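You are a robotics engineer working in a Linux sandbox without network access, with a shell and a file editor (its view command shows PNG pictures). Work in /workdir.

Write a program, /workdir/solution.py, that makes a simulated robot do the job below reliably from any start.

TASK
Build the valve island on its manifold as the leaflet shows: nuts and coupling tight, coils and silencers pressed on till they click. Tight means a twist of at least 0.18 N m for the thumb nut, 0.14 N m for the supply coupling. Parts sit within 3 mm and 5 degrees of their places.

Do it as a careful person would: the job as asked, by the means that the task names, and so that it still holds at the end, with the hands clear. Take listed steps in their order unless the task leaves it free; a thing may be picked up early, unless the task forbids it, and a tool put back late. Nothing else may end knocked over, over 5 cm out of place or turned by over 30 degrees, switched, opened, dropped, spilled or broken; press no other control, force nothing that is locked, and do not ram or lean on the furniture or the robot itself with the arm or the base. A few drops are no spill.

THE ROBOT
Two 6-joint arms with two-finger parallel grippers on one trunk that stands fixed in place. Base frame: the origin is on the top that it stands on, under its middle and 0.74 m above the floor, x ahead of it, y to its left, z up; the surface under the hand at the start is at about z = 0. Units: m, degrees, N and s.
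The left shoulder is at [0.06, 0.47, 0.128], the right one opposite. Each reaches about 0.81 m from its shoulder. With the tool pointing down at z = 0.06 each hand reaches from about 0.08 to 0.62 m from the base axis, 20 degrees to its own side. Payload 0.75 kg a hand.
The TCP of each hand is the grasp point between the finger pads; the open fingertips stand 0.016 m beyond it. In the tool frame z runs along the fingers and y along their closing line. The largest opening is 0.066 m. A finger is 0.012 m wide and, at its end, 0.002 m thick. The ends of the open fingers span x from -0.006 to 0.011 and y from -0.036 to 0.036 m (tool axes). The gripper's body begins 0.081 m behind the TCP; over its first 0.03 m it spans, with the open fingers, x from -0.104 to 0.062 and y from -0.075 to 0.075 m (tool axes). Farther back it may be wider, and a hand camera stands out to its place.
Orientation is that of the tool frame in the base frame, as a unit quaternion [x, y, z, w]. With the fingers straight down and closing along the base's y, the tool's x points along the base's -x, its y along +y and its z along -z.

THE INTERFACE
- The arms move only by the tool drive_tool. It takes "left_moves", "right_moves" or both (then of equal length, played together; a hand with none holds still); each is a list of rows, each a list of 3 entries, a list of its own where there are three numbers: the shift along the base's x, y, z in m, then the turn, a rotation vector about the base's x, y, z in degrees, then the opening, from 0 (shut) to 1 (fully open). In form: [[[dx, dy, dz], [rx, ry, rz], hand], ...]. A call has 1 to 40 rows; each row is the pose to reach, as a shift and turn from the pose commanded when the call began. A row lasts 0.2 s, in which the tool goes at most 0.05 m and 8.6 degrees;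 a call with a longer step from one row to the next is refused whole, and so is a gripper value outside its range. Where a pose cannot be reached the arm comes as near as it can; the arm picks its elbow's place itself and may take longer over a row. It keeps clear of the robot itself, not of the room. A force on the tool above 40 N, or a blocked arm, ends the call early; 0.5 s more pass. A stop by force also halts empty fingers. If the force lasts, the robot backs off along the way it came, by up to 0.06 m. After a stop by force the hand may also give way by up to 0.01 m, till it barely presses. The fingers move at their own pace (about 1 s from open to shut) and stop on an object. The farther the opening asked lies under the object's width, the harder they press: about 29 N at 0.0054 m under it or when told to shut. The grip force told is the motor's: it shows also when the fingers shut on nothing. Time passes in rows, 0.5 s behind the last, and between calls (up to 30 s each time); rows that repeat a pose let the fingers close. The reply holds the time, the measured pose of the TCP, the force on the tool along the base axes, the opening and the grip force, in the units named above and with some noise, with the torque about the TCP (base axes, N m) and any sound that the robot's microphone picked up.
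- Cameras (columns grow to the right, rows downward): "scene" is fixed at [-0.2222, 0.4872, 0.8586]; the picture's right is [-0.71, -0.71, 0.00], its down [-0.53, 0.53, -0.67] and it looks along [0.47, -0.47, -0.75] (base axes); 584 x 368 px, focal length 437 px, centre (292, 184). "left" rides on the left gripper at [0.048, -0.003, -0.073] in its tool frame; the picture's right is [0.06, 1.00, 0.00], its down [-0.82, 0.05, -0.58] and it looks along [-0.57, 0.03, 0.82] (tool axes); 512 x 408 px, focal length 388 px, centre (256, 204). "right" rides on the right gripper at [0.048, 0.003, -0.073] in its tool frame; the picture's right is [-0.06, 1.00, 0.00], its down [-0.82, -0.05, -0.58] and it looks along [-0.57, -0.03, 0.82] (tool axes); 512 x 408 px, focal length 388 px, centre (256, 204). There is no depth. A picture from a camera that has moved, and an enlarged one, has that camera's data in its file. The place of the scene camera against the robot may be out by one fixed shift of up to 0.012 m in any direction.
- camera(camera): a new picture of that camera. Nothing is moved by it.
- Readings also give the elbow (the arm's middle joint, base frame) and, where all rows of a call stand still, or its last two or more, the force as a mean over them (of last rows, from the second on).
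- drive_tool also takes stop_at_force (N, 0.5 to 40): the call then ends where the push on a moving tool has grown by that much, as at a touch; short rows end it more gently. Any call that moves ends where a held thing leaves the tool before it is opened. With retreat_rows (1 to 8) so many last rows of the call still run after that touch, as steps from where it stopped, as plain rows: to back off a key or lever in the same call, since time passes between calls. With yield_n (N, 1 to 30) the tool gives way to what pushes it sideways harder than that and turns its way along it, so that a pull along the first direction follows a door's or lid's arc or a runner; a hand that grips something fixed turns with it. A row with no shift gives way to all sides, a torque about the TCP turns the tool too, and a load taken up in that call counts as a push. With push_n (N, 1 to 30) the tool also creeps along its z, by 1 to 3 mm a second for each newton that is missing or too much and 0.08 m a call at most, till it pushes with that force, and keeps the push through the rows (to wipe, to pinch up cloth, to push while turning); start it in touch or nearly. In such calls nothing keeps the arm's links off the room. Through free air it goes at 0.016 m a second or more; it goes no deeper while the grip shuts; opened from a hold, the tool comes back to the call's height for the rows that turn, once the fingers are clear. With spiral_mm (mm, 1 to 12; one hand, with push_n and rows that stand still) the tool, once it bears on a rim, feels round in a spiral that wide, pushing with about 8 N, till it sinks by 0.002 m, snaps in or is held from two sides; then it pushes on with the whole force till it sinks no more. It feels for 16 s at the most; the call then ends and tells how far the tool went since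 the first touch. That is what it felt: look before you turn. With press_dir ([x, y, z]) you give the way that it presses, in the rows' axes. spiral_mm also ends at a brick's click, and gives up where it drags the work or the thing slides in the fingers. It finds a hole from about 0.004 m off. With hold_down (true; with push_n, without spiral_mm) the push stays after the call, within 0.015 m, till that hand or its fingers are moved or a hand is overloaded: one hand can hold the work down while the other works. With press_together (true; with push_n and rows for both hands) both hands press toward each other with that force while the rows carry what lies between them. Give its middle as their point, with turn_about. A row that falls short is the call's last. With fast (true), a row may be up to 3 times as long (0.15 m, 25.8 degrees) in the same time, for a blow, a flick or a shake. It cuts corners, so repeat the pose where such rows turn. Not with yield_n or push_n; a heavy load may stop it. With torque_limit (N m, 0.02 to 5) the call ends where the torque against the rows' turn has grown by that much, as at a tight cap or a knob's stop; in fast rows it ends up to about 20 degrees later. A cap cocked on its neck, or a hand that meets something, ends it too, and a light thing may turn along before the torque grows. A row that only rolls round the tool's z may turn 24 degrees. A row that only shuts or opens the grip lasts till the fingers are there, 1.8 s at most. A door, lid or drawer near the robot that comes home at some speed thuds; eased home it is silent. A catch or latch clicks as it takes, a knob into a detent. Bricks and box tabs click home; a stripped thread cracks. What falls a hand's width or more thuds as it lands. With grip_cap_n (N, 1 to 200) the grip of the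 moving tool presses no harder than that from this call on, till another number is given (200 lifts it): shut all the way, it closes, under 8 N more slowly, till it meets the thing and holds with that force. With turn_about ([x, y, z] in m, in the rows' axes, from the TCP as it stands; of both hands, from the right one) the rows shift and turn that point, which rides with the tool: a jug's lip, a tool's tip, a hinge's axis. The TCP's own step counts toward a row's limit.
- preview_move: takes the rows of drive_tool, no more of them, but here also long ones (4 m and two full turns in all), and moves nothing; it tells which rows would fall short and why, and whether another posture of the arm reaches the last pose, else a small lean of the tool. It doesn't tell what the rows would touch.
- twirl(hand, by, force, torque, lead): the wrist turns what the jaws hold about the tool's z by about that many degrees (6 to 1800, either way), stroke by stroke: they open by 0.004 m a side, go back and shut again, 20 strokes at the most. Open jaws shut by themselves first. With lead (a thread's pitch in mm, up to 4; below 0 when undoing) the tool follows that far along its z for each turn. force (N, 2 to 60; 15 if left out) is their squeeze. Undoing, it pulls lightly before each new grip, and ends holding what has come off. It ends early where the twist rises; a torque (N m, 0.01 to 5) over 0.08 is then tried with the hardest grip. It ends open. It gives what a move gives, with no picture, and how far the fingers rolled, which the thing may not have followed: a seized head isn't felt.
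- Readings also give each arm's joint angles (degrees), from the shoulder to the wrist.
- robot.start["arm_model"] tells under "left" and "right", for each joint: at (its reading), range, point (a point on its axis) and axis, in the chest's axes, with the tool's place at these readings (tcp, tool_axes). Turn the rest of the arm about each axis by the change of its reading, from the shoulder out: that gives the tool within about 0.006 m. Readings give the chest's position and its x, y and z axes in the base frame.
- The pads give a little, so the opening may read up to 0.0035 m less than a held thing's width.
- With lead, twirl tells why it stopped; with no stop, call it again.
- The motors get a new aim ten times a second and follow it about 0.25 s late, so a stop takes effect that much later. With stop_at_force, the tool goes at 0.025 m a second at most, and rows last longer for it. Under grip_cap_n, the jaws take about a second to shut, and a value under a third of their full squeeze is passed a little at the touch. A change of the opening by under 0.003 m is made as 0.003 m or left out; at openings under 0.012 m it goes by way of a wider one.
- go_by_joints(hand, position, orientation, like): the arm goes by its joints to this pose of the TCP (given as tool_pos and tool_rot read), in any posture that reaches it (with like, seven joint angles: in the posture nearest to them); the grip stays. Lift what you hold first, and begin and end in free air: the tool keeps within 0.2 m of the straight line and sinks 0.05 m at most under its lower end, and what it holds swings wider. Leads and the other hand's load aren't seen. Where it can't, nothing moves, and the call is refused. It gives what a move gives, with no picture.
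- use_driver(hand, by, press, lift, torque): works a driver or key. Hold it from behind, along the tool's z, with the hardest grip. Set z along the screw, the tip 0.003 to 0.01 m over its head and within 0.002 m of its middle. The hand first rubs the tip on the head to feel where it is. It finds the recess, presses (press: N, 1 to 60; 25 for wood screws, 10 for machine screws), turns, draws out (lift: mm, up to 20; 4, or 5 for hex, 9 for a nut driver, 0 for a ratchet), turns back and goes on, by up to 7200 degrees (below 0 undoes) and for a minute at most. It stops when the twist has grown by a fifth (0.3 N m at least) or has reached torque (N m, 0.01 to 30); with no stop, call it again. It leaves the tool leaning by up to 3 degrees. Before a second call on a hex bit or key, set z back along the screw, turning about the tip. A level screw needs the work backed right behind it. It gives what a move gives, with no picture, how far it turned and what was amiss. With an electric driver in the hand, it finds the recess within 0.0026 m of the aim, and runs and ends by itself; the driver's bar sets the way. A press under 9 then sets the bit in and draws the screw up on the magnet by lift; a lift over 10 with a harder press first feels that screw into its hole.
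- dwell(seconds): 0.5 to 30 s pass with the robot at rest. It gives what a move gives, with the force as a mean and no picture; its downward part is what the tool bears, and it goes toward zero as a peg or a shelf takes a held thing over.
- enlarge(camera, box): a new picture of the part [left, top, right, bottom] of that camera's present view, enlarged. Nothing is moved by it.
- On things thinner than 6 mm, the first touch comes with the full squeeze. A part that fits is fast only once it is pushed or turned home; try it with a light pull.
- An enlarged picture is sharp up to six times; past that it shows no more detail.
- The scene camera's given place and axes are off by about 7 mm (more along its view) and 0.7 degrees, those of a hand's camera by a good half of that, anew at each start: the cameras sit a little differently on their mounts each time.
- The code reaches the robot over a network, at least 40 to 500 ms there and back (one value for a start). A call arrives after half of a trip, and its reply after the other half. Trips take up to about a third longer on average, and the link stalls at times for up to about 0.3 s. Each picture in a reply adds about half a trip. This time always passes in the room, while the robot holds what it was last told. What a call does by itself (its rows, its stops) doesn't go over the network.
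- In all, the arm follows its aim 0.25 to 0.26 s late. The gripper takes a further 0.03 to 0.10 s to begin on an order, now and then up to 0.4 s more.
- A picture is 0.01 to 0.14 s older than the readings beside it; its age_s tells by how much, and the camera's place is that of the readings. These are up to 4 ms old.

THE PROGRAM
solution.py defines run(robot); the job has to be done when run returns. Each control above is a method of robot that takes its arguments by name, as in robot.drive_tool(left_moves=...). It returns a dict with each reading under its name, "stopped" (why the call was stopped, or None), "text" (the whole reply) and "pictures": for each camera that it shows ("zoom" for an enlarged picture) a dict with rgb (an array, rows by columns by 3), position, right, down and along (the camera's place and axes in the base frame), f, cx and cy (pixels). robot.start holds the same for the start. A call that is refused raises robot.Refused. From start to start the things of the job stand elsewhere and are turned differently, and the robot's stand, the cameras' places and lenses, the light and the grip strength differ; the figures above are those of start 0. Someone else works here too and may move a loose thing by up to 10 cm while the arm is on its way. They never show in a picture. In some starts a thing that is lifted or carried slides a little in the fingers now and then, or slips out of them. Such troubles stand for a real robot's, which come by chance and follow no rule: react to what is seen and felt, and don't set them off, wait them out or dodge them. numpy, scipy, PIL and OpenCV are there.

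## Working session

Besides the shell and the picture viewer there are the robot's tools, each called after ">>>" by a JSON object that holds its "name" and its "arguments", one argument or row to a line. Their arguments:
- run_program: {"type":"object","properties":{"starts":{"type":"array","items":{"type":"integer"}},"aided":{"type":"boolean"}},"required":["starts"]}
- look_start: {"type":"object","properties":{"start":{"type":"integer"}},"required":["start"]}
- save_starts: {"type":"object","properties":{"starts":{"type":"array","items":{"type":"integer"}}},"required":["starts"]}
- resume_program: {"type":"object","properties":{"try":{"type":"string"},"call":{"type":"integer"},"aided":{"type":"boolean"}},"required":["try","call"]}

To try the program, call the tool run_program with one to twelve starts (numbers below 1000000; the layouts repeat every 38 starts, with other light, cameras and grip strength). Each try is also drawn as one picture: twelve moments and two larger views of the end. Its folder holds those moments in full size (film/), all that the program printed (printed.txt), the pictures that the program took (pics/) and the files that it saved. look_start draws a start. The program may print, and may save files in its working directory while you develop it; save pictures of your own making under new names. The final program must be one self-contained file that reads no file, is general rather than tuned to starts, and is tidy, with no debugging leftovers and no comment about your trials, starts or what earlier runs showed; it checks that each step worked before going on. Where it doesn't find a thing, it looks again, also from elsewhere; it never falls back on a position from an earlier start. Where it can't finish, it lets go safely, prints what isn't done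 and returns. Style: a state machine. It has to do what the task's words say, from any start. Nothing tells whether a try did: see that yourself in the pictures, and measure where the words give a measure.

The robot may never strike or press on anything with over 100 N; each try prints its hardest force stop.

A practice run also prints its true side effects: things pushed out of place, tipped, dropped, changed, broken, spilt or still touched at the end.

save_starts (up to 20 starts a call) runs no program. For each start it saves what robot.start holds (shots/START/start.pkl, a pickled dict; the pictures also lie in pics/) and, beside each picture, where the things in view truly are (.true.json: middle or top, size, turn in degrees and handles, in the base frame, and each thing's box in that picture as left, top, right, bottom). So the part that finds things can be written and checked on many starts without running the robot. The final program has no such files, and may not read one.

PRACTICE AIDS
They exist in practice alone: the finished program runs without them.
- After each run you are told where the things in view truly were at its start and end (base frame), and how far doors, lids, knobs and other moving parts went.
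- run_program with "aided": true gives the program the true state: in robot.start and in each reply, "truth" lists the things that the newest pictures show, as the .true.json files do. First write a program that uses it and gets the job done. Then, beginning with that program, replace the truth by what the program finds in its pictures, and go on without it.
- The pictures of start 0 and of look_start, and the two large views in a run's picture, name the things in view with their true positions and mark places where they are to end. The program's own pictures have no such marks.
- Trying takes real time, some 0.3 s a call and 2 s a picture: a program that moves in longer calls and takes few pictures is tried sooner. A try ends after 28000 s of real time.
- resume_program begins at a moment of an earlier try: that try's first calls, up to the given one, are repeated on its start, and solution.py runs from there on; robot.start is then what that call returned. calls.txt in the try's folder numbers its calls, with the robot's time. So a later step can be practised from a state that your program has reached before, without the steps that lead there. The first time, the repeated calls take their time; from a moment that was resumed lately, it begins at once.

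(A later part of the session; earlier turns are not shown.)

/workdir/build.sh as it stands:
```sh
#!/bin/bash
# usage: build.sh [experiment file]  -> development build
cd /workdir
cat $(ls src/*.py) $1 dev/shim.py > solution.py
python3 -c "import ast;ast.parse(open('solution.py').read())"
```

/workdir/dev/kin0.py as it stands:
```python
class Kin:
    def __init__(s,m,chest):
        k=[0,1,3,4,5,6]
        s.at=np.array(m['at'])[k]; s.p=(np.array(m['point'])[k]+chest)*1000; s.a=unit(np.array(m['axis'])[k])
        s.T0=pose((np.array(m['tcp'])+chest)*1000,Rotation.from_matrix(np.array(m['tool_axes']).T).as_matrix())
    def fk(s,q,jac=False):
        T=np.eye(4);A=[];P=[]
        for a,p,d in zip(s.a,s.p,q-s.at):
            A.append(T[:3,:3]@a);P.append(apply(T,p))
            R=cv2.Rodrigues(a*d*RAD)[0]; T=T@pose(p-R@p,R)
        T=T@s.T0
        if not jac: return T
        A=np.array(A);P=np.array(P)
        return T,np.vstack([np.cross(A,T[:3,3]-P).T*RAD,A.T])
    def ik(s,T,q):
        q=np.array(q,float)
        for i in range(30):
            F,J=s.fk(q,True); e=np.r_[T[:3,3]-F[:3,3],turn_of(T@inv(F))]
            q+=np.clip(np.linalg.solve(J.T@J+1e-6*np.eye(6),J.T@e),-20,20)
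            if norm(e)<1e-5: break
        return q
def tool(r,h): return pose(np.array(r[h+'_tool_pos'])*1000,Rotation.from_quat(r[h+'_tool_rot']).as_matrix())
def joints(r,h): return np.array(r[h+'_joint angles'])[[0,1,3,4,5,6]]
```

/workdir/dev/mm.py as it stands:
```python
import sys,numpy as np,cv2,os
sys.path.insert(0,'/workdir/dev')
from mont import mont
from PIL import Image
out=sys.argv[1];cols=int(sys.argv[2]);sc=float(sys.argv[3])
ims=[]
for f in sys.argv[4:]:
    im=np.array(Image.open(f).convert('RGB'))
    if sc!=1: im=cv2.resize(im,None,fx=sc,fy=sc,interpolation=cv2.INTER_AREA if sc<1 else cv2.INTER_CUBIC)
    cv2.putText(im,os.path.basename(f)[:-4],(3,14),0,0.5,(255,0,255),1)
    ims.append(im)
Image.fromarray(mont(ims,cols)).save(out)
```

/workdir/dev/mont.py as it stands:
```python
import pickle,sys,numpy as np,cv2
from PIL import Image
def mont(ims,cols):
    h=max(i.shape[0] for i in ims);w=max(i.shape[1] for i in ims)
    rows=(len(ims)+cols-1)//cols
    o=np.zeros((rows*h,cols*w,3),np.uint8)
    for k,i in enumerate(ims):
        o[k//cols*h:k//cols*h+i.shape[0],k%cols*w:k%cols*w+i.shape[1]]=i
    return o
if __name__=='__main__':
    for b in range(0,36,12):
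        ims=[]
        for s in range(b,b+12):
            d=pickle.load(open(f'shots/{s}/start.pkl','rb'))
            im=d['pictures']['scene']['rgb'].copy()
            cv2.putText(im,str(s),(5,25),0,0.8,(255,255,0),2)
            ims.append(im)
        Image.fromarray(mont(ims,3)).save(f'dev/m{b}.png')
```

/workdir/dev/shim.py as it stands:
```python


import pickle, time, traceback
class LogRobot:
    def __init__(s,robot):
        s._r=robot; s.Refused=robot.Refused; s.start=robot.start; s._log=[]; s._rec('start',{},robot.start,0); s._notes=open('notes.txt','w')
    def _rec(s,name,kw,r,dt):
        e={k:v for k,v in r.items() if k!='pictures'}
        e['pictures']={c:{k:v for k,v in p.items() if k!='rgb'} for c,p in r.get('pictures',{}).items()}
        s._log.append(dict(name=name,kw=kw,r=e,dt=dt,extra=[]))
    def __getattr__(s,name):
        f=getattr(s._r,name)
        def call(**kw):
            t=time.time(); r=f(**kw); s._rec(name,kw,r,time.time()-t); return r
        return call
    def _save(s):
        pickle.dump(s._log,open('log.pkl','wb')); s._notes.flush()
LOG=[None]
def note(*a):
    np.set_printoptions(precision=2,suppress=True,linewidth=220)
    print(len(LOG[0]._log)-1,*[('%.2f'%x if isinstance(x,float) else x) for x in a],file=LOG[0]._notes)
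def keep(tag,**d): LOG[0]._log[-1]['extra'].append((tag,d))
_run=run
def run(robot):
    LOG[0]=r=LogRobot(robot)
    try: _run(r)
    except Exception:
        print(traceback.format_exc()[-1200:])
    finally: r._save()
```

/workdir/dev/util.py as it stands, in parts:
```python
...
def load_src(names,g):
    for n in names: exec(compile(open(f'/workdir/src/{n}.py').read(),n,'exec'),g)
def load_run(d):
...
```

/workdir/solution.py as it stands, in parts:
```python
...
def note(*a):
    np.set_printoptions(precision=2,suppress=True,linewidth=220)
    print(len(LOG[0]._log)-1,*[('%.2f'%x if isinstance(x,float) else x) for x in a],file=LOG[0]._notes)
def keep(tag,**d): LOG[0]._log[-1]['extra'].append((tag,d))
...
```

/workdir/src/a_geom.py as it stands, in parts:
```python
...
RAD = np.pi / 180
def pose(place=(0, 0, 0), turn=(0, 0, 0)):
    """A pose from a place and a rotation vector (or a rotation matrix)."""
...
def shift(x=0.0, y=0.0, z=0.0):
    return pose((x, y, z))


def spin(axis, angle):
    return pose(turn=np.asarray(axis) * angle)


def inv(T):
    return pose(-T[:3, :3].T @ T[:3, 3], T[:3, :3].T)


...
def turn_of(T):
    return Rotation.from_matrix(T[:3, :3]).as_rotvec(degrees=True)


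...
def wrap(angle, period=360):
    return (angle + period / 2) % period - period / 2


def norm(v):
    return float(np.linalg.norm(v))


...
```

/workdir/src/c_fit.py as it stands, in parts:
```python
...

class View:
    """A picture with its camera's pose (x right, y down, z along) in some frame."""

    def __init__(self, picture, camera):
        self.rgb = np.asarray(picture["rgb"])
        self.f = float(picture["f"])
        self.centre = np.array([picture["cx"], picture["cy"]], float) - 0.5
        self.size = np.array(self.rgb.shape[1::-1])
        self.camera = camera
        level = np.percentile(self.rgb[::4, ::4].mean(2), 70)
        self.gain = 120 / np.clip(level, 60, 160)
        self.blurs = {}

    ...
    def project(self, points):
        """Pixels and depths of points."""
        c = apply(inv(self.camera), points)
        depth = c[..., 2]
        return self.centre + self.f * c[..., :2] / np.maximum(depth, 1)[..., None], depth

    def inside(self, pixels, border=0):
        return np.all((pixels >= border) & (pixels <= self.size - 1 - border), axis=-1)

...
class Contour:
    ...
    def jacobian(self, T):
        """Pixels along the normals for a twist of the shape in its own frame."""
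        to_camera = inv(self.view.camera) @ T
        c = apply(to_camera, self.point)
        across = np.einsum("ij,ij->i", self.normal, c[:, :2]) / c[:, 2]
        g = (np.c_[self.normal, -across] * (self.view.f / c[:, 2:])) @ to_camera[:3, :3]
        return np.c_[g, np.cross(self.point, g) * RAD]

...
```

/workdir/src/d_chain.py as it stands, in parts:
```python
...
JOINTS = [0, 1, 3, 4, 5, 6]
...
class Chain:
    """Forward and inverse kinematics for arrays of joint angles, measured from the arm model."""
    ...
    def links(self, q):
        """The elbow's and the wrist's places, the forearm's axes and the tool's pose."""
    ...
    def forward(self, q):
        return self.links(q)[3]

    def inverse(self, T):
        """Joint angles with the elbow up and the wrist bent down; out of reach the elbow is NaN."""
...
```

```bash
cd /workdir/dev; cat > t11.py <<'E'
from util import *
load_src(['a_geom','d_chain'],globals()); exec(open('kin0.py').read())
from scipy.optimize import least_squares
for run in('009_start3','009_start5'):
  L=load_run('/workdir/runs/'+run);s=L[0]['r']
  for h in('left','right'):
    K=Chain(s['arm_model'][h],np.array(s['chest position']));C0=tool(s,h)
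    rows=[];C=C0;qp=K.inverse(C0)
    for e in L[1:]:
        q=K.inverse(tool(e['r'],h))
        if e['extra'] and e['extra'][0][1]['h']==h:
            C=e['extra'][0][1]['C'];m=e['kw'][h+'_moves']
            rows.append((C,q,q-qp))
        qp=q
    Cs=np.array([r[0] for r in rows]);Q=np.array([r[1] for r in rows]);dQ=np.array([r[2] for r in rows])
    Cs[:,:3,:3]=Cs[:,:3,:3]@(inv(C0)@pose(turn=(0,180,0)))[:3,:3]
    mv=np.abs(dQ)>0.5
    el,wr,_,T=K.links(Q)
    r_=lambda p:np.linalg.norm(p[:,:2]-K.shoulder[:2],axis=1)/1000
    R=r_(wr)-0.45
    def lag(p):
        A=Cs.copy();A[:,:3,3]+=p[:3]
        return K.inverse(A)-Q
    def mod(p):
        d=p[3:9]+np.outer(R,[0,p[9],0,0,0,0]); g=np.zeros_like(d); g[:,1]=p[10]+p[11]*R; g[:,2]=p[12];g[:,4]=p[13]
        return np.sign(dQ)*d+g
    def res(p): return np.nan_to_num((lag(p)-mod(p))[mv])
    r=least_squares(res,np.zeros(14),loss='soft_l1',f_scale=0.2);p=r.x
    E=lag(p)-mod(p);E[~mv]=np.nan
    print(run,h,'off',p[:3],'d',p[3:9],'slope',p[9:10],'sag',p[10:],'sd',np.nanstd(E,0))
p=L[0]['r']['pictures']['left'];print([list(map(float,p[k])) for k in('position','right')])
E
python3 t11.py
```

```text
009_start3 left off [-1.68  2.5   9.28] d [0.12 1.2  0.43 0.19 0.31 0.17] slope [1.78] sag [-1.17 -4.17 -0.25  0.11] sd [0.3  0.38 0.71 0.48 0.72 0.41]
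009_start3 right off [ 0.28 -0.98  6.08] d [0.18 1.16 0.41 0.2  0.26 0.14] slope [2.1] sag [-1.16 -3.81 -0.5   0.17] sd [0.26 0.26 0.48 0.31 0.49 0.3 ]
009_start5 left off [-0.68  0.7   2.53] d [0.13 1.18 0.5  0.19 0.26 0.17] slope [2.22] sag [-1.25 -2.63  0.1  -0.27] sd [0.22 0.3  0.45 0.23 0.32 0.27]
009_start5 right off [-0.71 -0.    5.06] d [0.15 0.96 0.49 0.12 0.25 0.2 ] slope [1.6] sag [-1.19 -2.92 -0.25  0.15] sd [0.17 0.33 0.61 0.24 0.36 0.23]
[[0.2683, 0.312, 0.344], [-0.0596, 0.9981, 0.0083]]
```

```bash
cd /workdir/dev; sed -i 's/^    Cs\[:,:3,:3\]=.*$//; s/A\[:,:3,3\]+=p\[:3\]$/A[:,:3,3]+=p[:3];A[:,:3,:3]=A[:,:3,:3]@pose(turn=p[14:17])[:3,:3]/; s/np.zeros(14)/np.zeros(17)/' t11.py; python3 t11.py
```

```text
009_start3 left off [-1.37  1.29 10.16] d [0.15 1.24 0.44 0.18 0.3  0.23] slope [2.02] sag [-1.25 -3.47 -0.22 -0.15  1.14 -0.82 -0.05] sd [0.19 0.19 0.4  0.14 0.3  0.23]
009_start3 right off [ 0.04 -0.28  6.46] d [0.2  1.1  0.41 0.2  0.29 0.17] slope [1.75] sag [-1.24 -3.22 -0.46  0.09 -0.78 -0.61 -0.12] sd [0.2  0.23 0.38 0.14 0.31 0.2 ]
009_start5 left off [-0.46  0.33  3.64] d [0.15 1.16 0.51 0.2  0.21 0.18] slope [2.15] sag [-1.29 -2.33 -0.02 -0.21  0.53 -0.69 -0.06] sd [0.18 0.25 0.39 0.14 0.26 0.21]
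009_start5 right off [ 0.29 -0.3   6.99] d [0.14 1.   0.51 0.17 0.21 0.2 ] slope [1.65] sag [-1.21 -2.88 -0.6   0.3   0.06 -1.03 -0.08] sd [0.14 0.24 0.45 0.17 0.27 0.21]
[[0.2683, 0.312, 0.344], [-0.0596, 0.9981, 0.0083]]
```

```bash
cd /workdir
ls runs/008_start0/pics/*right.png; python3 dev/mm.py dev/a.png 3 1 $(ls runs/008_start0/pics/*right.png | tail -5) runs/007_start0/pics/006_left.png
```

```text
runs/008_start0/pics/000_right.png
runs/008_start0/pics/028_right.png
runs/008_start0/pics/031_right.png
runs/008_start0/pics/035_right.png
runs/008_start0/pics/039_right.png
runs/008_start0/pics/042_right.pngTraceback (most recent call last):
  File "/workdir/dev/mm.py", line 8, in <module>
    im=np.array(Image.open(f).convert('RGB'))
                ~~~~~~~~~~^^^
    fp = builtins.open(filename, "rb")
FileNotFoundError: [Errno 2] No such file or directory: 'runs/007_start0/pics/006_left.png'
```

View /workdir/dev/a.png

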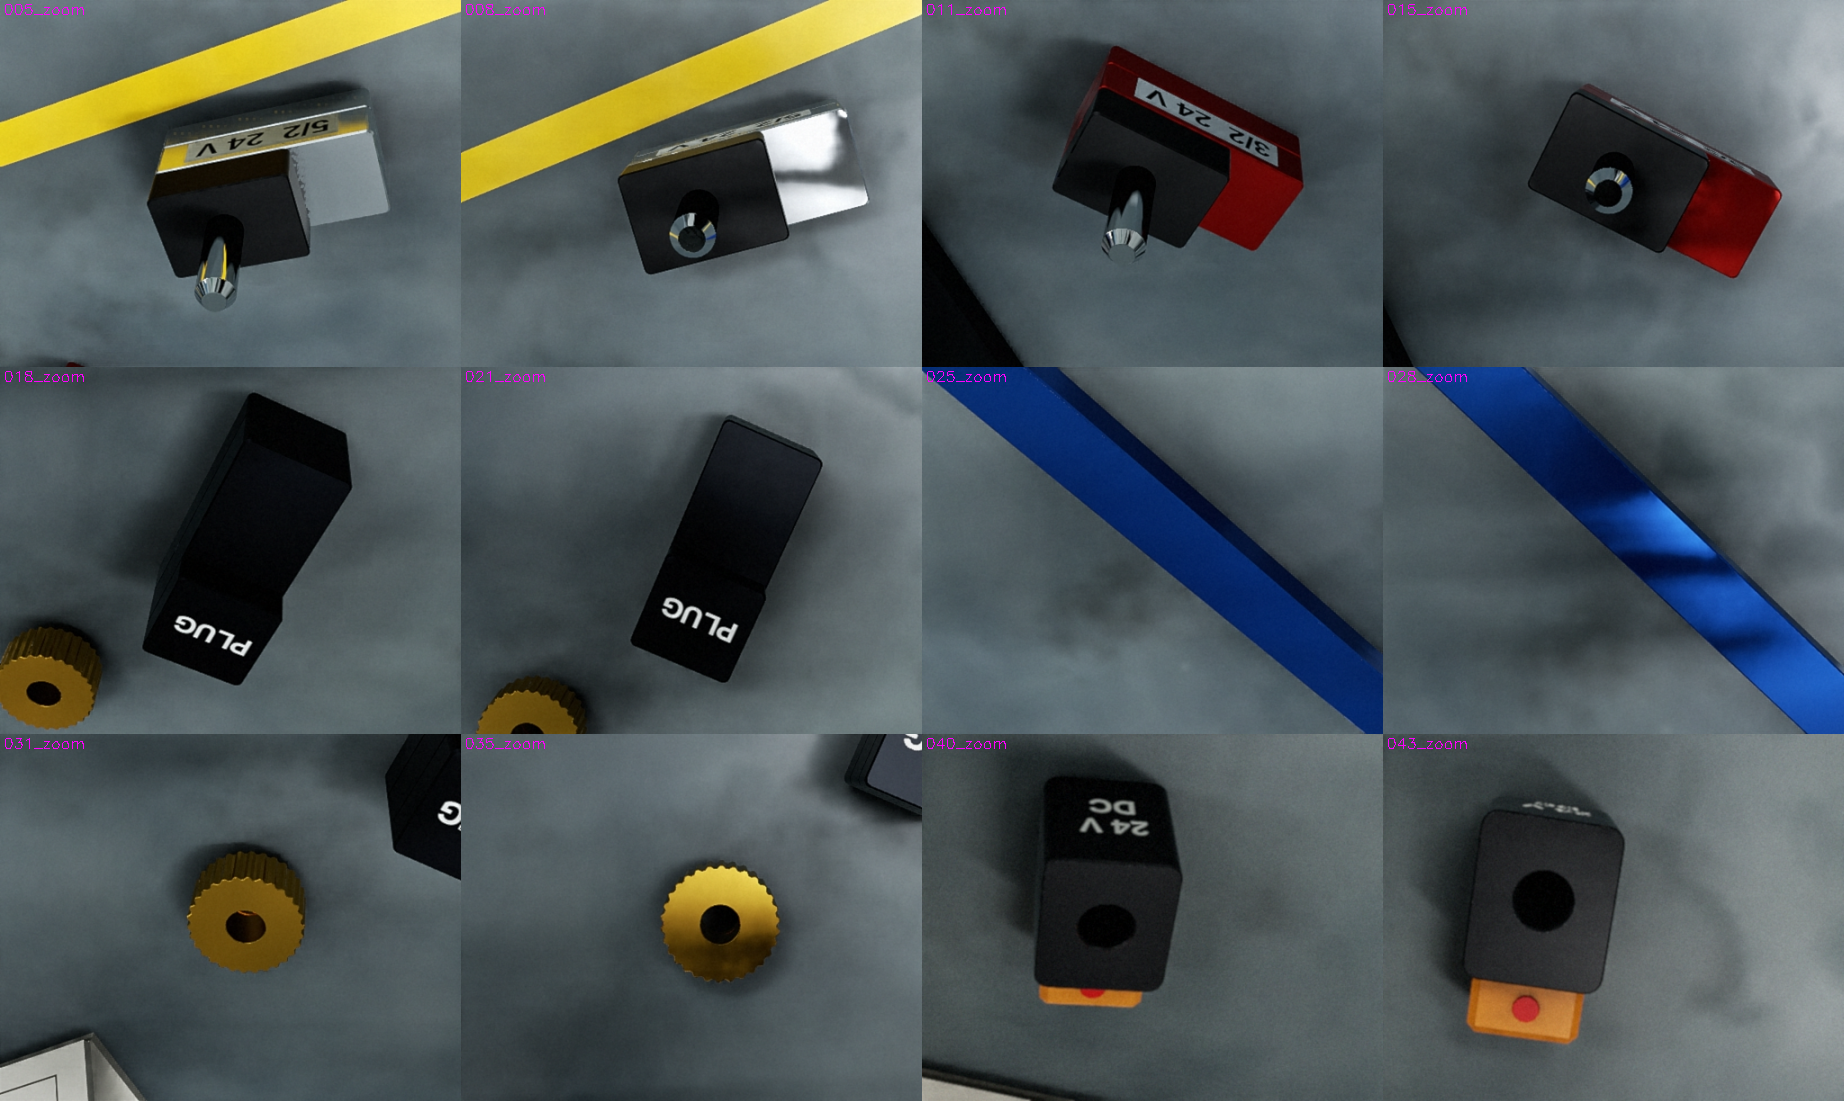

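```bash
cd /workdir; rm dev/a.png; python3 dev/mm.py dev/a.png 3 1 $(ls runs/008_start0/pics/*right.png | tail -5) $(ls runs/007_start0/pics/*left.png | sed -n 4p)
```

```text
(no output)
```

View /workdir/dev/a.png

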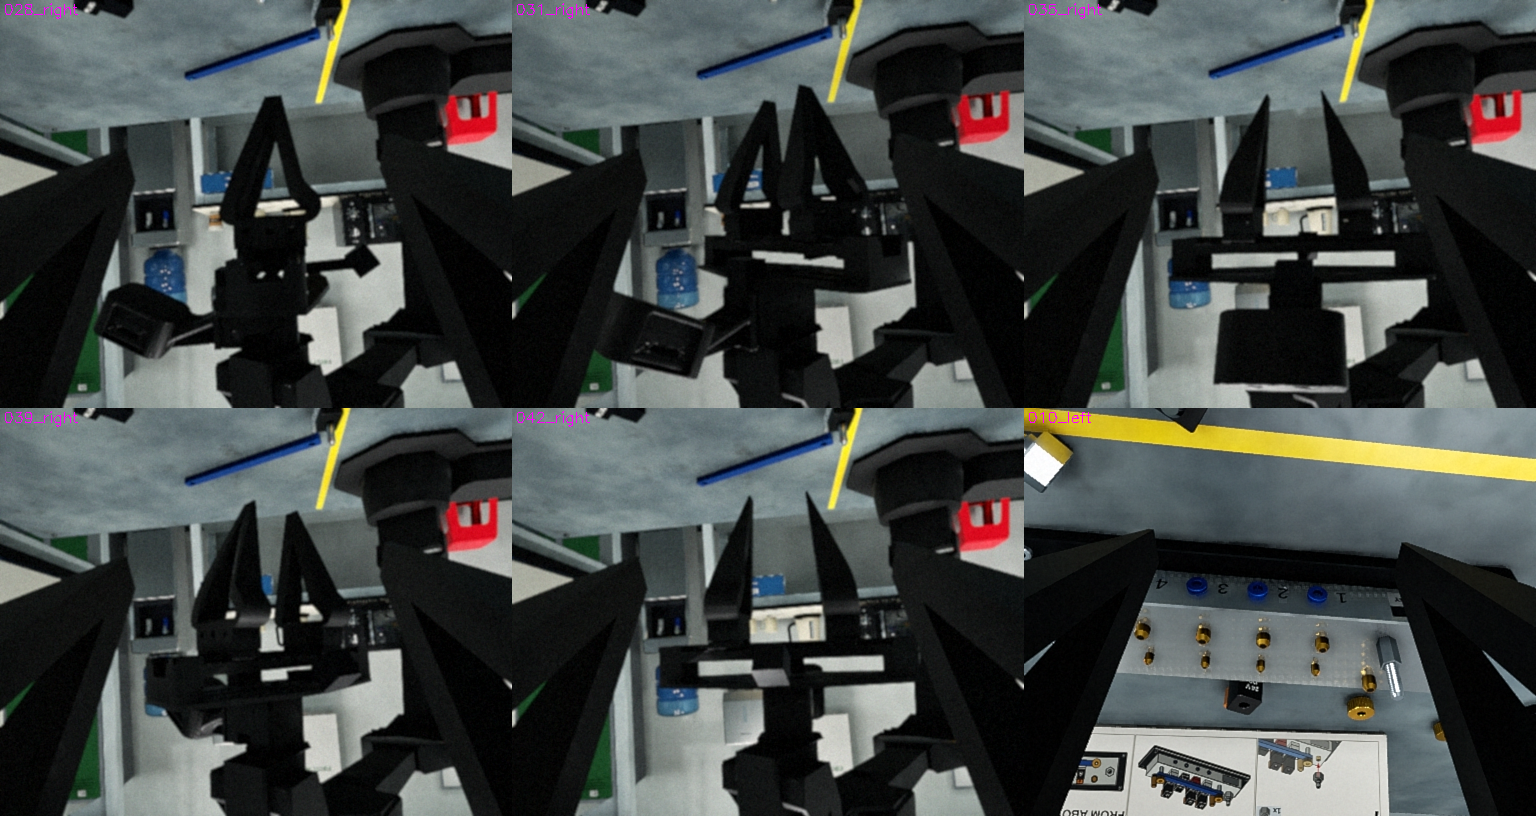

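```bash
cd /workdir; cat > src/e_arm.py <<'E'


# ---------------------------------------------------------------------------------------------
# Moving an arm. Its joints stick within a band round their command, so each move leads them by
# that slack and then takes the lead back, which leaves them at rest where they are wanted.
# ---------------------------------------------------------------------------------------------

DOWN = spin(Y, 180)
OPEN = 66.0
STIFFNESS = np.array([43, 265, 227, 10, 37, 10]) * RAD    # N m for a degree of each joint
USUAL_OFFSET = {"left": [-1.0, 0, 0, 4.0, -1.0, 0.5], "right": [-1.0, 0, 0, 4.0, -1.0, -0.5]}


def pose_in(reply, name):
    return pose(np.multiply(reply[name + "_tool_pos"], 1000),
                Rotation.from_quat(reply[name + "_tool_rot"]).as_matrix())


def camera_in(picture):
    axes = np.c_[picture["right"], picture["down"], picture["along"]]
    return pose(np.multiply(picture["position"], 1000), Rotation.from_matrix(axes).as_matrix())


class Arm:
    """One arm with its hand and camera. Joint angles q are as read; poses are the true ones."""

    def __init__(self, robot, name):
        self.robot, self.name = robot, name
        start = robot.start
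        model = start["arm_model"][name]
        self.chain = Chain(model, np.array(start["chest position"]))
        self.q = np.array(model["at"])[JOINTS]
        self.given_mount = inv(self.chain.forward(self.q)) @ camera_in(start["pictures"][name])
        self.mount = self.given_mount
        self.offset = np.array(USUAL_OFFSET[name], float)
        self.lag = np.zeros(6)
        self.opening = OPEN
        self.read(start)

    def read(self, reply):
        q = np.array(reply[self.name + "_joint angles"])[JOINTS]
        T, near = pose_in(reply, self.name), self.chain.forward(q)
        weights = 1 / np.array([0.1, 0.1, 0.1, 0.06, 0.06, 0.06])
        gap = np.r_[T[:3, 3] - near[:3, 3], turn_of(T @ inv(near))]
        A = np.vstack([self.chain.jacobian(q) * weights[:, None], np.eye(6) / 0.04])
        self.q = q + np.linalg.lstsq(A, np.r_[gap * weights, np.zeros(6)], rcond=None)[0]
        self.width = 1000 * reply[self.name + "_gripper_width"]
        self.force = np.array(reply.get(self.name + "_mean force", reply[self.name + "_force"]))
        self.reply = reply

    def tool_at(self, q):
        return self.chain.forward(q + self.offset)

    @property
    def tool(self):
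        return self.tool_at(self.q)

    def joints_for(self, T):
        q = self.chain.inverse(T) - self.offset
        q[..., 5] = wrap(q[..., 5])
        return q

    def stretch(self, q):
        return np.linalg.norm((self.chain.links(q)[1] - self.chain.shoulder)[..., :2], axis=-1) - 450

    def slack(self, q):
        return np.array([0.17, 1.12, 0.47, 0.19, 0.26, 0.2]) + np.multiply.outer(self.stretch(q), [0, 0.0019, 0, 0, 0, 0])

    def sag(self, q):
        return np.array([0, -1.25, -0.3, 0, 0, 0]) + np.multiply.outer(self.stretch(q), [0, -0.003, 0, 0, 0, 0])

    def path(self, q0, q1, step=40.0, turn=8.0):
        """Joint angles from q0 to q1 along which the tool swings evenly round the waist."""
        def between(s):
            q = q0 + np.multiply.outer(s, q1 - q0)
            T = self.tool_at(q)
            ends = self.tool_at(np.array([q0, q1]))[:, :3, 3] - self.chain.shoulder
            radius, bearing, height = (np.interp(s, [0, 1], v) for v in (
                np.hypot(ends[:, 0], ends[:, 1]), np.unwrap(np.arctan2(ends[:, 1], ends[:, 0])), ends[:, 2]))
            T[:, :3, 3] = self.chain.shoulder + np.c_[radius * np.cos(bearing), radius * np.sin(bearing), height]
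            even = self.joints_for(T)
            even[:, 5] = q[:, 5] + wrap(even[:, 5] - q[:, 5])
            return np.where(np.isnan(even).any(1, keepdims=True), q, even)

        T = self.tool_at(between(np.linspace(0, 1, 9)))
        length = np.linalg.norm(np.diff(T[:, :3, 3], axis=0), axis=1).sum()
        swing = sum(norm(turn_of(b @ inv(a))) for a, b in zip(T, T[1:]))
        count = int(max(1, np.ceil(length / step), np.ceil(swing / turn)))
        steps = np.ones(count) if count < 3 else np.r_[0.35, 0.7, np.ones(count - 2), 0.7, 0.35]
        return between(np.r_[0, np.cumsum(steps)] / steps.sum())

    def play(self, aims, **options):
        """Commands the joints through these angles; tells why that was stopped, if it was."""
        aims = np.vstack([self.q + self.lag, aims])
        poses = list(self.chain.forward(aims + self.sag(aims)))
        track = poses[:1]
        for a, b in zip(poses, poses[1:]):
            gap, turn = b[:3, 3] - a[:3, 3], turn_of(b @ inv(a))
            count = int(max(norm(gap) / 49.5, norm(turn) / 8.5)) + 1
            track += [pose(a[:3, 3] + gap * s, pose(turn=turn * s)[:3, :3] @ a[:3, :3])
                      for s in np.arange(1, count + 1) / count]
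        for first in range(0, len(track) - 1, 40):
            base = track[first]
            rows = [[((T[:3, 3] - base[:3, 3]) / 1000).tolist(), turn_of(T @ inv(base)).tolist(), self.opening / OPEN]
                    for T in track[first + 1:first + 41]]
            self.read(self.robot.drive_tool(**{self.name + "_moves": rows}, **options))
            if self.reply["stopped"]:
                self.lag = np.zeros(6)
                return self.reply["stopped"]
        self.lag = aims[-1] - self.q
        return None

    def follow(self, path, hold=1, **options):
        """Follows a path of joint angles that begins where the arm is, and comes to rest."""
        moves = np.diff(path, axis=0)
        ways = np.zeros_like(moves)
        for i, move in enumerate(moves):
            ways[i] = np.where(np.abs(move) > 0.015, np.sign(move), ways[i - 1])
        led = path + np.vstack([ways[:1], ways]) * self.slack(path)
        stop = self.play(np.vstack([led] + [led[-1]] * hold + [path[-1]]), **options)
        self.lag = np.zeros(6)
        return stop

    def go(self, T, step=40.0, **options):
        return self.follow(self.path(self.q, self.joints_for(T), step), **options)

    def grip(self, opening, **options):
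        self.opening = float(np.clip(opening, 0, OPEN))
        return self.play([self.q + self.lag], **options)

    def look(self):
        picture = self.robot.camera(camera=self.name)["pictures"][self.name]
        self.q = self.chain.inverse(camera_in(picture) @ inv(self.given_mount))
        return View(picture, self.tool @ self.mount)

    def enlarge(self, view, points, border=1.25):
        """An enlarged picture of these points from where the view was taken."""
        pixels = np.clip(view.project(points)[0], 0, view.size)
        low, high = pixels.min(0), pixels.max(0)
        size = view.size * np.clip(border * ((high - low) / view.size).max(), 1 / 6, 1)
        corner = np.clip((low + high - size) / 2, 0, view.size - size)
        box = [int(round(v)) for v in (*corner, *(corner + size))]
        picture = self.robot.enlarge(camera=self.name, box=box)["pictures"]["zoom"]
        return View(picture, view.camera @ inv(view.given) @ camera_in(picture))
E
python3 - <<'E'
import re
s=open('/workdir/src/c_fit.py').read()
s=s.replace("        self.camera = camera\n","        self.camera = camera\n        self.given = camera_in(picture) if \"position\" in picture else None\n")
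s=s.replace("class View:",'''def camera_in(picture):
    axes = np.c_[picture["right"], picture["down"], picture["along"]]
    return pose(np.multiply(picture["position"], 1000), Rotation.from_matrix(axes).as_matrix())


class View:''')
open('/workdir/src/c_fit.py','w').write(s)
s=open('/workdir/src/e_arm.py').read()
a=s.index('def camera_in');b=s.index('class Arm')
open('/workdir/src/e_arm.py','w').write(s[:a]+s[b:])
E
cat > dev/e7.py <<'E'

def run(robot):
    L,R=Arm(robot,'left'),Arm(robot,'right'); rng=np.random.default_rng(0)
    R.go(shift(300,-470,250)@DOWN)
    def err(a,T): return np.r_[a.tool[:3,3]-T[:3,3],turn_of(a.tool@inv(T))]
    for hold in(1,2):
      for x,y,yaw in((300,0,0),(250,100,-90),(280,300,0),(300,-30,-150)):
        T=shift(x,y,130)@spin(Z,yaw)@DOWN
        for k in range(4): L.go(T,hold=hold); note('conv',hold,k,err(L,T),L.reply['clock'])
        T=shift(z=-8)@T; L.go(T,step=4,hold=hold); note('down',hold,err(L,T))
        T=shift(1.5,-1,0)@T; L.go(T,hold=hold); note('side',hold,err(L,T))
        L.look(); note('look',hold,err(L,T))
    things=[np.array(t['centre'][:2])*1000 for t in robot.start['truth']]
    L.grip(0)
    for c in((215,0),(250,520)):
        c=min((c+rng.normal(size=2)*10 for k in range(30)),key=lambda p:-min(norm(p-t) for t in things))
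        T=shift(*c,130)@DOWN; L.go(T); L.go(shift(*c,45)@DOWN)
        for z in range(40,-10,-6):
            L.go(shift(*c,z)@DOWN,step=6); note('touch',z,L.tool[:3,3]-[*c,0],L.force,L.reply['stopped'])
            if L.tool[2,3]>z+3.5: break
        q=L.q.copy();T0=L.tool;J=L.chain.jacobian(q)
        for F in(0,5,10,15,20,25,30,20,10,0):
            tau=-F*J[2]/RAD/1000
            aim=q+tau/STIFFNESS+np.sign(tau)*(np.abs(tau)>0.05*F)*L.slack(q)
            s=L.play([aim]*3); note('push',F,err(L,T0),L.force,L.reply['left_torque'],L.lag,s)
        L.go(T)
E
./build.sh dev/e7.py
```

```text
(no output)
```

>>> {"name": "run_program", "arguments": {
  "starts": [0],
  "aided": true
}}

```text
start 0: the program ran to its end; ended at 168 s after 96 calls; force stops 3, the hardest at 49 N; side effects: none; picture: runs/012_start0/film.png
truly, at the start (base frame, m): silver air valve middle [0.202, 0.279, 0.03], turned 173.0 degrees; red air valve middle [0.282, 0.197, 0.03], turned 130.0 degrees; silver air valve middle [0.132, -0.086, 0.03], turned -121.0 degrees; blanking block middle [0.432, 0.22, 0.015], turned -137.0 degrees; clamp bar middle [0.301, 0.395, 0.005], turned -156.0 degrees; thumb nut middle [0.458, 0.155, 0.008], turned -27.0 degrees; thumb nut middle [0.423, 0.052, 0.008], turned -139.0 degrees; solenoid coil middle [0.404, -0.064, 0.014], turned -114.0 degrees; solenoid coil middle [0.443, -0.256, 0.014], turned -73.0 degrees; solenoid coil middle [0.387, -0.316, 0.014], turned -163.0 degrees; exhaust silencer middle [0.431, -0.395, 0.009], turned -20.0 degrees; exhaust silencer middle [0.235, -0.524, 0.009], turned -95.0 degrees; supply coupling middle [0.185, -0.179, 0.012], turned -45.0 degrees; leaflet middle [0.593, -0.107,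 0.133], turned -86.0 degrees
truly, at the end (base frame, m): silver air valve middle [0.202, 0.279, 0.03], turned 173.0 degrees; red air valve middle [0.282, 0.197, 0.03], turned 130.0 degrees; silver air valve middle [0.132, -0.086, 0.03], turned -121.0 degrees; blanking block middle [0.432, 0.22, 0.015], turned -137.0 degrees; clamp bar middle [0.301, 0.395, 0.005], turned -156.0 degrees; thumb nut middle [0.458, 0.155, 0.008], turned -27.0 degrees; thumb nut middle [0.423, 0.052, 0.008], turned -139.0 degrees; solenoid coil middle [0.404, -0.064, 0.014], turned -114.0 degrees; solenoid coil middle [0.443, -0.256, 0.014], turned -73.0 degrees; solenoid coil middle [0.387, -0.316, 0.014], turned -163.0 degrees; exhaust silencer middle [0.431, -0.395, 0.009], turned -20.0 degrees; exhaust silencer middle [0.235, -0.524, 0.009], turned -95.0 degrees; supply coupling middle [0.185, -0.179, 0.012], turned -45.0 degrees
```

```bash
cd /workdir; cut -d' ' -f2- runs/012_start0/notes.txt
```

```text
conv 1 0 [ 0.2  -0.96 -2.19  0.52  0.16  0.19] 6.20
conv 1 1 [ 0.4   0.54 -0.63 -0.16  0.12 -0.28] 7.60
conv 1 2 [ 0.48  0.26  1.4  -0.01 -0.09  0.19] 9.00
conv 1 3 [-1.16  0.51 -2.87  0.16  0.19  0.05] 10.40
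down 1 [ 0.75 -0.92  4.79 -0.24 -0.26  0.04]
side 1 [-0.61  0.87 -3.15  0.04  0.22 -0.16]
look 1 [-0.58  1.02 -3.05  0.02  0.21 -0.12]
conv 1 0 [-0.94 -0.68  0.44 -0.29  0.05 -0.34] 17.60
conv 1 1 [ 1.85 -0.02  0.27  0.19  0.03  0.46] 19.00
conv 1 2 [-0.43 -0.85 -1.76  0.02  0.05 -0.19] 20.40
conv 1 3 [-0.07 -0.51  0.62 -0.04 -0.11  0.1 ] 21.80
down 1 [ 0.11  2.   -0.32  0.09  0.26  0.  ]
side 1 [-0.89 -0.8   0.67  0.09 -0.14  0.03]
look 1 [-1.23 -0.79  0.78  0.12 -0.24  0.02]
conv 1 0 [ 0.95  0.4  -0.01 -0.01 -0.01 -0.21] 29.60
conv 1 1 [-0.73 -0.01 -0.63  0.07 -0.27  0.19] 31.10
conv 1 2 [ 0.51  0.55  0.95 -0.22  0.03 -0.13] 32.50
conv 1 3 [-0.24  0.31 -0.81  0.19 -0.05 -0.05] 33.90
down 1 [ 0.67 -1.03  0.27 -0.02  0.3  -0.05]
side 1 [-0.09 -0.03 -0.02  0.05 -0.1  -0.01]
look 1 [ 0.04  0.02 -0.25  0.04 -0.07  0.04]
conv 1 0 [ 0.57  1.46 -0.1   0.08  0.17  0.2 ] 42.50
conv 1 1 [ 0.37 -2.04 -1.   -0.04 -0.09 -0.11] 43.90
conv 1 2 [-0.56 -0.19  0.06 -0.05  0.13  0.11] 45.30
conv 1 3 [ 0.16  0.16  0.3   0.04  0.05 -0.21] 46.70
down 1 [ 0.14  0.7   1.28  0.02 -0.19  0.16]
side 1 [-0.92 -0.65 -3.07  0.13  0.3  -0.1 ]
look 1 [-1.16 -0.54 -3.    0.03  0.15 -0.09]
conv 2 0 [ 0.15  0.28  3.24  0.23 -0.09  0.24] 56.10
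conv 2 1 [ 0.17 -0.46  0.51 -0.15  0.15 -0.16] 57.70
conv 2 2 [ 0.76 -0.11  0.2  -0.08 -0.06 -0.16] 59.30
conv 2 3 [-2.08  0.7  -1.88  0.32  0.23  0.19] 61.00
down 2 [ 1.61 -0.67 -0.66  0.07 -0.11 -0.31]
side 2 [-0.18  0.45 -0.63  0.09  0.02  0.16]
look 2 [-0.27  0.53 -0.82  0.11  0.03  0.18]
conv 2 0 [-0.2  -0.19  1.66 -0.26  0.41 -0.08] 69.10
conv 2 1 [-0.01  0.33 -0.88  0.21 -0.02  0.  ] 70.70
conv 2 2 [ 1.46 -1.83  1.97 -0.4  -0.03 -0.04] 72.30
conv 2 3 [-0.32  1.46 -0.05 -0.01 -0.03  0.01] 73.90
down 2 [ 0.28  1.05 -1.32  0.38  0.09  0.22]
side 2 [-0.29 -0.01  0.79  0.14 -0.05  0.19]
look 2 [-0.69 -0.14  0.55  0.16 -0.18  0.16]
conv 2 0 [-0.65 -1.06  1.58 -0.13 -0.04 -0.36] 82.20
conv 2 1 [ 1.11  1.18 -1.06  0.11 -0.17  0.13] 83.90
conv 2 2 [-0.59 -1.13  0.37 -0.03 -0.06  0.06] 85.50
conv 2 3 [-0.81  0.65 -0.74  0.13  0.12 -0.02] 87.10
down 2 [ 0.67 -0.59 -0.71  0.04  0.06  0.1 ]
side 2 [-0.59  0.04  0.03 -0.09  0.03 -0.03]
look 2 [-0.46 -0.18  0.09 -0.08  0.01  0.  ]
conv 2 0 [ 0.68  1.57 -0.52  0.38  0.28 -0.19] 96.40
conv 2 1 [-1.39 -1.01  0.71 -0.19 -0.15 -0.11] 98.00
conv 2 2 [-0.13 -0.76  0.33  0.14  0.18 -0.15] 99.60
conv 2 3 [ 0.74  0.1  -1.67  0.03  0.19  0.17] 101.20
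down 2 [ 1.03  0.89  4.48 -0.38 -0.37  0.12]
side 2 [-0.08  0.88 -4.1   0.28  0.19  0.13]
look 2 [-0.5   1.12 -4.11  0.2   0.02  0.18]
touch 40 [ 0.72 -0.6  39.31] [ 0.4 -1.2 -0.8] None
touch 34 [-0.28  0.29 34.63] [-0.8  3.1 -0.8] None
touch 28 [ 1.05  0.38 26.66] [ 0.1 -0.2 -0.9] None
touch 22 [-1.2  -1.59 24.13] [ 0.3 -1.9  0.6] None
touch 16 [ 0.9   1.43 15.4 ] [-1.   3.9 -1.2] None
touch 10 [ 0.63 -0.79 14.76] [0.5 2.4 3.4] None
push 0 [-0.03 -0.06  0.02 -0.01 -0.04 -0.02] [-0.14  1.34  2.76] [0.07, 0.11, -0.02] [-0.02  0.01 -0.01  0.03  0.02 -0.01] None
push 5 [ 0.1   0.03  0.03 -0.04  0.06  0.09] [ 0.18  3.86 15.99] [-0.04, 0.09, -0.09] [ 0.04  1.71  0.79  0.25 -0.01 -0.01] None
push 10 [ 0.1   0.1   0.03 -0.06  0.07  0.14] [ 2.11 -0.93 23.97] [0.12, 0.27, -0.12] [ 0.05  2.25  1.09  0.56  0.   -0.04] None
push 15 [ 0.15  0.11  0.04 -0.16  0.24  0.4 ] [ 3.28 -0.17 28.08] [0.15, 0.26, -0.12] [ 0.14  2.79  1.39  0.68  0.04 -0.13] None
push 20 [ 0.29  0.22  0.11 -0.34  0.66  0.54] [ 4.2  -3.06 31.63] [0.13, 0.15, -0.11] [0.35 3.33 1.69 0.49 0.04 0.18] None
push 25 [-0.15  0.56  0.02 -0.36  0.89  0.59] [ 4.68 -3.96 38.78] [-0.16, -0.04, 0.02] [0. 0. 0. 0. 0. 0.] stopped in row 3 (left hand): the force on the tool passed its limit at 41 N (the readings are from after the stop); the commanded pose is now the measured one
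push 30 [-0.19  1.   -0.06 -0.49  0.94  0.59] [ 6.17 -8.32 36.63] [-0.16, -0.04, 0.0] [0. 0. 0. 0. 0. 0.] stopped in row 4 (left hand): the force on the tool passed its limit at 42 N (the readings are from after the stop); the commanded pose is now the measured one
push 20 [-0.23  1.12 -0.12 -0.43  0.79  0.66] [ 4.34 -5.52 28.01] [0.1, 0.19, -0.01] [0.39 3.51 1.31 0.32 0.27 0.18] None
push 10 [-0.28  1.16 -0.17 -0.35  0.63  0.68] [ 1.52 -2.12 20.79] [0.07, 0.22, 0.08] [ 0.31  2.47  0.64 -0.14  0.3  -0.01] None
push 0 [-0.35  1.26  0.47 -0.06  0.14  0.35] [-1.32  3.97 -0.31] [-0.18, -0.04, 0.02] [ 0.08  0.28 -0.39 -0.17  0.13 -0.2 ] None
touch 40 [-1.47  0.32 38.35] [-1.7 -0.5 -0.4] None
touch 34 [-0.12 -0.77 32.91] [-0.5 -1.  -1. ] None
touch 28 [ 0.45  0.2  29.14] [-0.6 -1.  -0.2] None
touch 22 [-0.44  0.54 20.94] [-1.9 -1.1 -2.5] None
touch 16 [ 0.21 -0.92 16.67] [ 2.1 -1.8  0.9] None
touch 10 [ 0.12 -0.43 16.56] [-0.5 -0.3  4.2] stopped in row 4 (left hand): the force on the tool passed its limit at 49 N (the readings are from after the stop); the commanded pose is now the measured one
push 0 [-2.31 -0.73  0.23 -0.22  0.72 -0.15] [-0.07  0.24 -3.18] [0.03, -0.17, 0.01] [-0.01  0.    0.06  0.07 -0.81  0.09] None
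push 5 [-2.68 -1.23 -0.03 -0.35  0.73 -0.3 ] [3.63 1.29 3.38] [0.0, 0.01, -0.01] [ 0.01  0.88  0.7   0.08 -0.82  0.38] None
push 10 [-2.58 -1.21 -0.06 -0.18  0.55 -0.19] [ 3.04  3.19 17.06] [0.05, -0.1, -0.06] [-0.09  1.22  0.83  0.4  -0.62  0.07] None
push 15 [-2.56 -1.31 -0.06 -0.16  0.57 -0.18] [ 2.21  4.51 16.18] [0.08, -0.11, -0.04] [-0.15  1.44  1.08  0.62 -0.65 -0.02] None
push 20 [-2.48 -1.37 -0.05 -0.18  0.55 -0.13] [ 4.14  4.9  19.52] [0.11, 0.08, -0.08] [-0.15  1.65  1.34  0.77 -0.68 -0.05] None
push 25 [-2.51 -1.55 -0.18 -0.36  0.47 -0.09] [ 4.03  4.79 24.89] [0.08, -0.01, -0.03] [ 0.    1.87  1.56  0.67 -0.65  0.27] None
push 30 [-2.56 -1.58 -0.28 -0.33  0.37 -0.07] [ 5.52  7.45 35.91] [0.03, 0.35, -0.07] [ 0.02  2.14  1.74  0.83 -0.56  0.27] None
push 20 [-2.58 -1.5  -0.15 -0.42  0.32 -0.05] [ 4.3   3.81 25.02] [0.14, -0.04, -0.06] [ 0.14  1.74  1.23  0.33 -0.52  0.48] None
push 10 [-2.62 -1.31 -0.02 -0.39  0.36 -0.08] [ 3.73  2.93 14.32] [0.06, -0.14, 0.05] [ 0.14  1.31  0.75  0.03 -0.53  0.47] None
push 0 [-2.99 -1.1   0.21 -0.06  0.64 -0.1 ] [-0.85  0.64 -0.98] [-0.02, -0.03, 0.0] [-0.16  0.23 -0.17  0.24 -0.68 -0.24] None
```

```bash
cd /workdir; cat > dev/e8.py <<'E'

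def run(robot):
    L,R=Arm(robot,'left'),Arm(robot,'right'); rng=np.random.default_rng(0)
    R.go(shift(300,-470,250)@DOWN)
    L.go(shift(300,100,160)@DOWN)
    mm=1/(440*RAD);sg=1
    for step,n,exc in((0.5,1,0),(1,1,0),(2,1,0),(4,1,0),(8,1,0),(8,8,0),(2,8,0),(2,4,1),(2,4,2),(2,4,3)):
        sg=-sg
        aim=L.q+L.lag+sg*5*mm*np.eye(6)[0]; L.play([aim]); res=[]
        for k in range(14):
            aims=aim+np.outer(np.arange(1,n+1)/n,sg*step*mm*np.eye(6)[0]); aim=aims[-1].copy()
            if exc==1: aims[:2,1]+=[0.8,-0.8]
            if exc==2: aims[:2,5]+=[6,0]
            if exc==3: aims=np.vstack([aims,[aim]*10])
            L.play(aims); res.append(L.lag[0]/mm*sg)
        note(step,n,exc,np.array(res).round(1),'dsd',float(np.diff(res).std()))
E
./build.sh dev/e8.py
```

```text
(no output)
```

>>> {"name": "run_program", "arguments": {
  "starts": [0],
  "aided": true
}}

```text
start 0: the program ran to its end; ended at 220 s after 152 calls; force stops 0; side effects: none; picture: runs/013_start0/film.png
truly, at the start (base frame, m): silver air valve middle [0.202, 0.279, 0.03], turned 173.0 degrees; red air valve middle [0.282, 0.197, 0.03], turned 130.0 degrees; silver air valve middle [0.132, -0.086, 0.03], turned -121.0 degrees; blanking block middle [0.432, 0.22, 0.015], turned -137.0 degrees; clamp bar middle [0.301, 0.395, 0.005], turned -156.0 degrees; thumb nut middle [0.458, 0.155, 0.008], turned -27.0 degrees; thumb nut middle [0.423, 0.052, 0.008], turned -139.0 degrees; solenoid coil middle [0.404, -0.064, 0.014], turned -114.0 degrees; solenoid coil middle [0.443, -0.256, 0.014], turned -73.0 degrees; solenoid coil middle [0.387, -0.316, 0.014], turned -163.0 degrees; exhaust silencer middle [0.431, -0.395, 0.009], turned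 -20.0 degrees; exhaust silencer middle [0.235, -0.524, 0.009], turned -95.0 degrees; supply coupling middle [0.185, -0.179, 0.012], turned -45.0 degrees; leaflet middle [0.593, -0.107, 0.133], turned -86.0 degrees
truly, at the end (base frame, m): silver air valve middle [0.202, 0.279, 0.03], turned 173.0 degrees; red air valve middle [0.282, 0.197, 0.03], turned 130.0 degrees; silver air valve middle [0.132, -0.086, 0.03], turned -121.0 degrees; blanking block middle [0.432, 0.22, 0.015], turned -137.0 degrees; clamp bar middle [0.301, 0.395, 0.005], turned -156.0 degrees; thumb nut middle [0.458, 0.155, 0.008], turned -27.0 degrees; thumb nut middle [0.423, 0.052, 0.008], turned -139.0 degrees; solenoid coil middle [0.404, -0.064, 0.014], turned -114.0 degrees; solenoid coil middle [0.443, -0.256, 0.014], turned -73.0 degrees; solenoid coil middle [0.387, -0.316, 0.014], turned -163.0 degrees; exhaust silencer middle [0.431, -0.395, 0.009], turned -20.0 degrees; exhaust silencer middle [0.235, -0.524, 0.009], turned -95.0 degrees; supply coupling middle [0.185, -0.179, 0.012], turned -45.0 degrees; leaflet middle [0.593, -0.107, 0.133], turned -86.0 degrees
```

```bash
cd /workdir; cut -d' ' -f2- runs/013_start0/notes.txt
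```

```text
0.50 1 0 [1.9 1.1 1.4 1.9 1.2 1.5 1.  1.4 0.6 1.  1.4 0.3 0.4 0.4] dsd 0.55
1 1 0 [1.  0.3 1.1 2.  1.7 1.5 1.7 2.  2.3 2.3 2.6 1.9 2.1 1.9] dsd 0.50
2 1 0 [0.3 2.4 1.4 1.4 1.1 0.6 1.2 1.9 0.8 1.7 0.7 2.1 2.8 1.7] dsd 1.00
4 1 0 [1.9 1.9 0.  0.9 1.6 2.1 1.6 1.2 2.2 2.2 1.5 1.6 2.5 2.1] dsd 0.78
8 1 0 [0.1 0.3 1.9 1.1 1.8 2.6 1.2 2.9 2.6 2.6 3.3 2.2 2.9 3.1] dsd 0.92
8 8 0 [ 0.9 -0.3  0.7 -0.1  0.8  1.7  0.3  1.3  0.2  0.4  1.3  2.1  1.5  2.5] dsd 0.93
2 8 0 [1.6 2.1 1.7 1.6 1.8 2.6 1.7 2.1 1.8 1.9 1.5 2.4 2.2 2.1] dsd 0.51
2 4 1 [-0.4  0.3  1.4  1.1  1.6  1.2  1.6  1.3  2.   1.5  2.2  0.5  1.3  1.3] dsd 0.74
2 4 2 [2.2 1.9 1.3 2.5 2.  1.4 2.4 1.2 2.5 1.1 2.9 0.8 2.3 1.8] dsd 1.21
2 4 3 [0.4 1.3 1.3 0.1 1.9 1.7 1.5 1.5 0.7 0.1 0.6 1.7 1.5 1.2] dsd 0.81
```

```bash
cd /workdir
cat > dev/e9.py <<'E'

def survey_pose(arm,r,bearing,z=420):
    cam=arm.chain.shoulder*[1,1,0]+[r*np.cos(bearing*RAD),arm.chain.hand*r*np.sin(bearing*RAD),z]
    T=spin(Z,arm.chain.hand*bearing)@spin(Y,147)@spin(Z,arm.chain.hand*168)
    T[:3,3]=cam-T[:3,:3]@arm.mount[:3,3]
    return T
def run(robot):
    A={h:Arm(robot,h) for h in('left','right')}
    for a in A.values(): a.go(shift(z=max(0,290-a.tool[2,3]))@a.tool)
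    A['right'].go(survey_pose(A['right'],250,-25))
    for a in A.values():
        for r,b in((250,-25),(400,-20),(400,15),(250,20),(400,45),(420,72),(250,65),(250,110)):
            T=survey_pose(a,r,b); s=a.go(T)
            if s: print(s)
            v=a.look(); keep('view',h=a.name,q=a.q.copy())
            near=[t for t in robot._log[-1]['r']['truth'] if t['name']!='leaflet']
            for t in near:
                c=np.array(t['centre'])*1000;u=v.project(c)[0]
                if v.inside(u,10) and 'bar' not in t['name'] and (u[1]<135 or abs(u[0]-260)<110) and (r==250 or u[1]<200):
                    a.enlarge(v,c+np.array([[-55,-55,0],[55,55,0],[55,-55,0],[-55,55,0]]),1.0); keep('zoom',name=t['name'],c=c)
        a.go(survey_pose(a,250,-25))
E
./build.sh dev/e9.py
```

```text
(no output)
```

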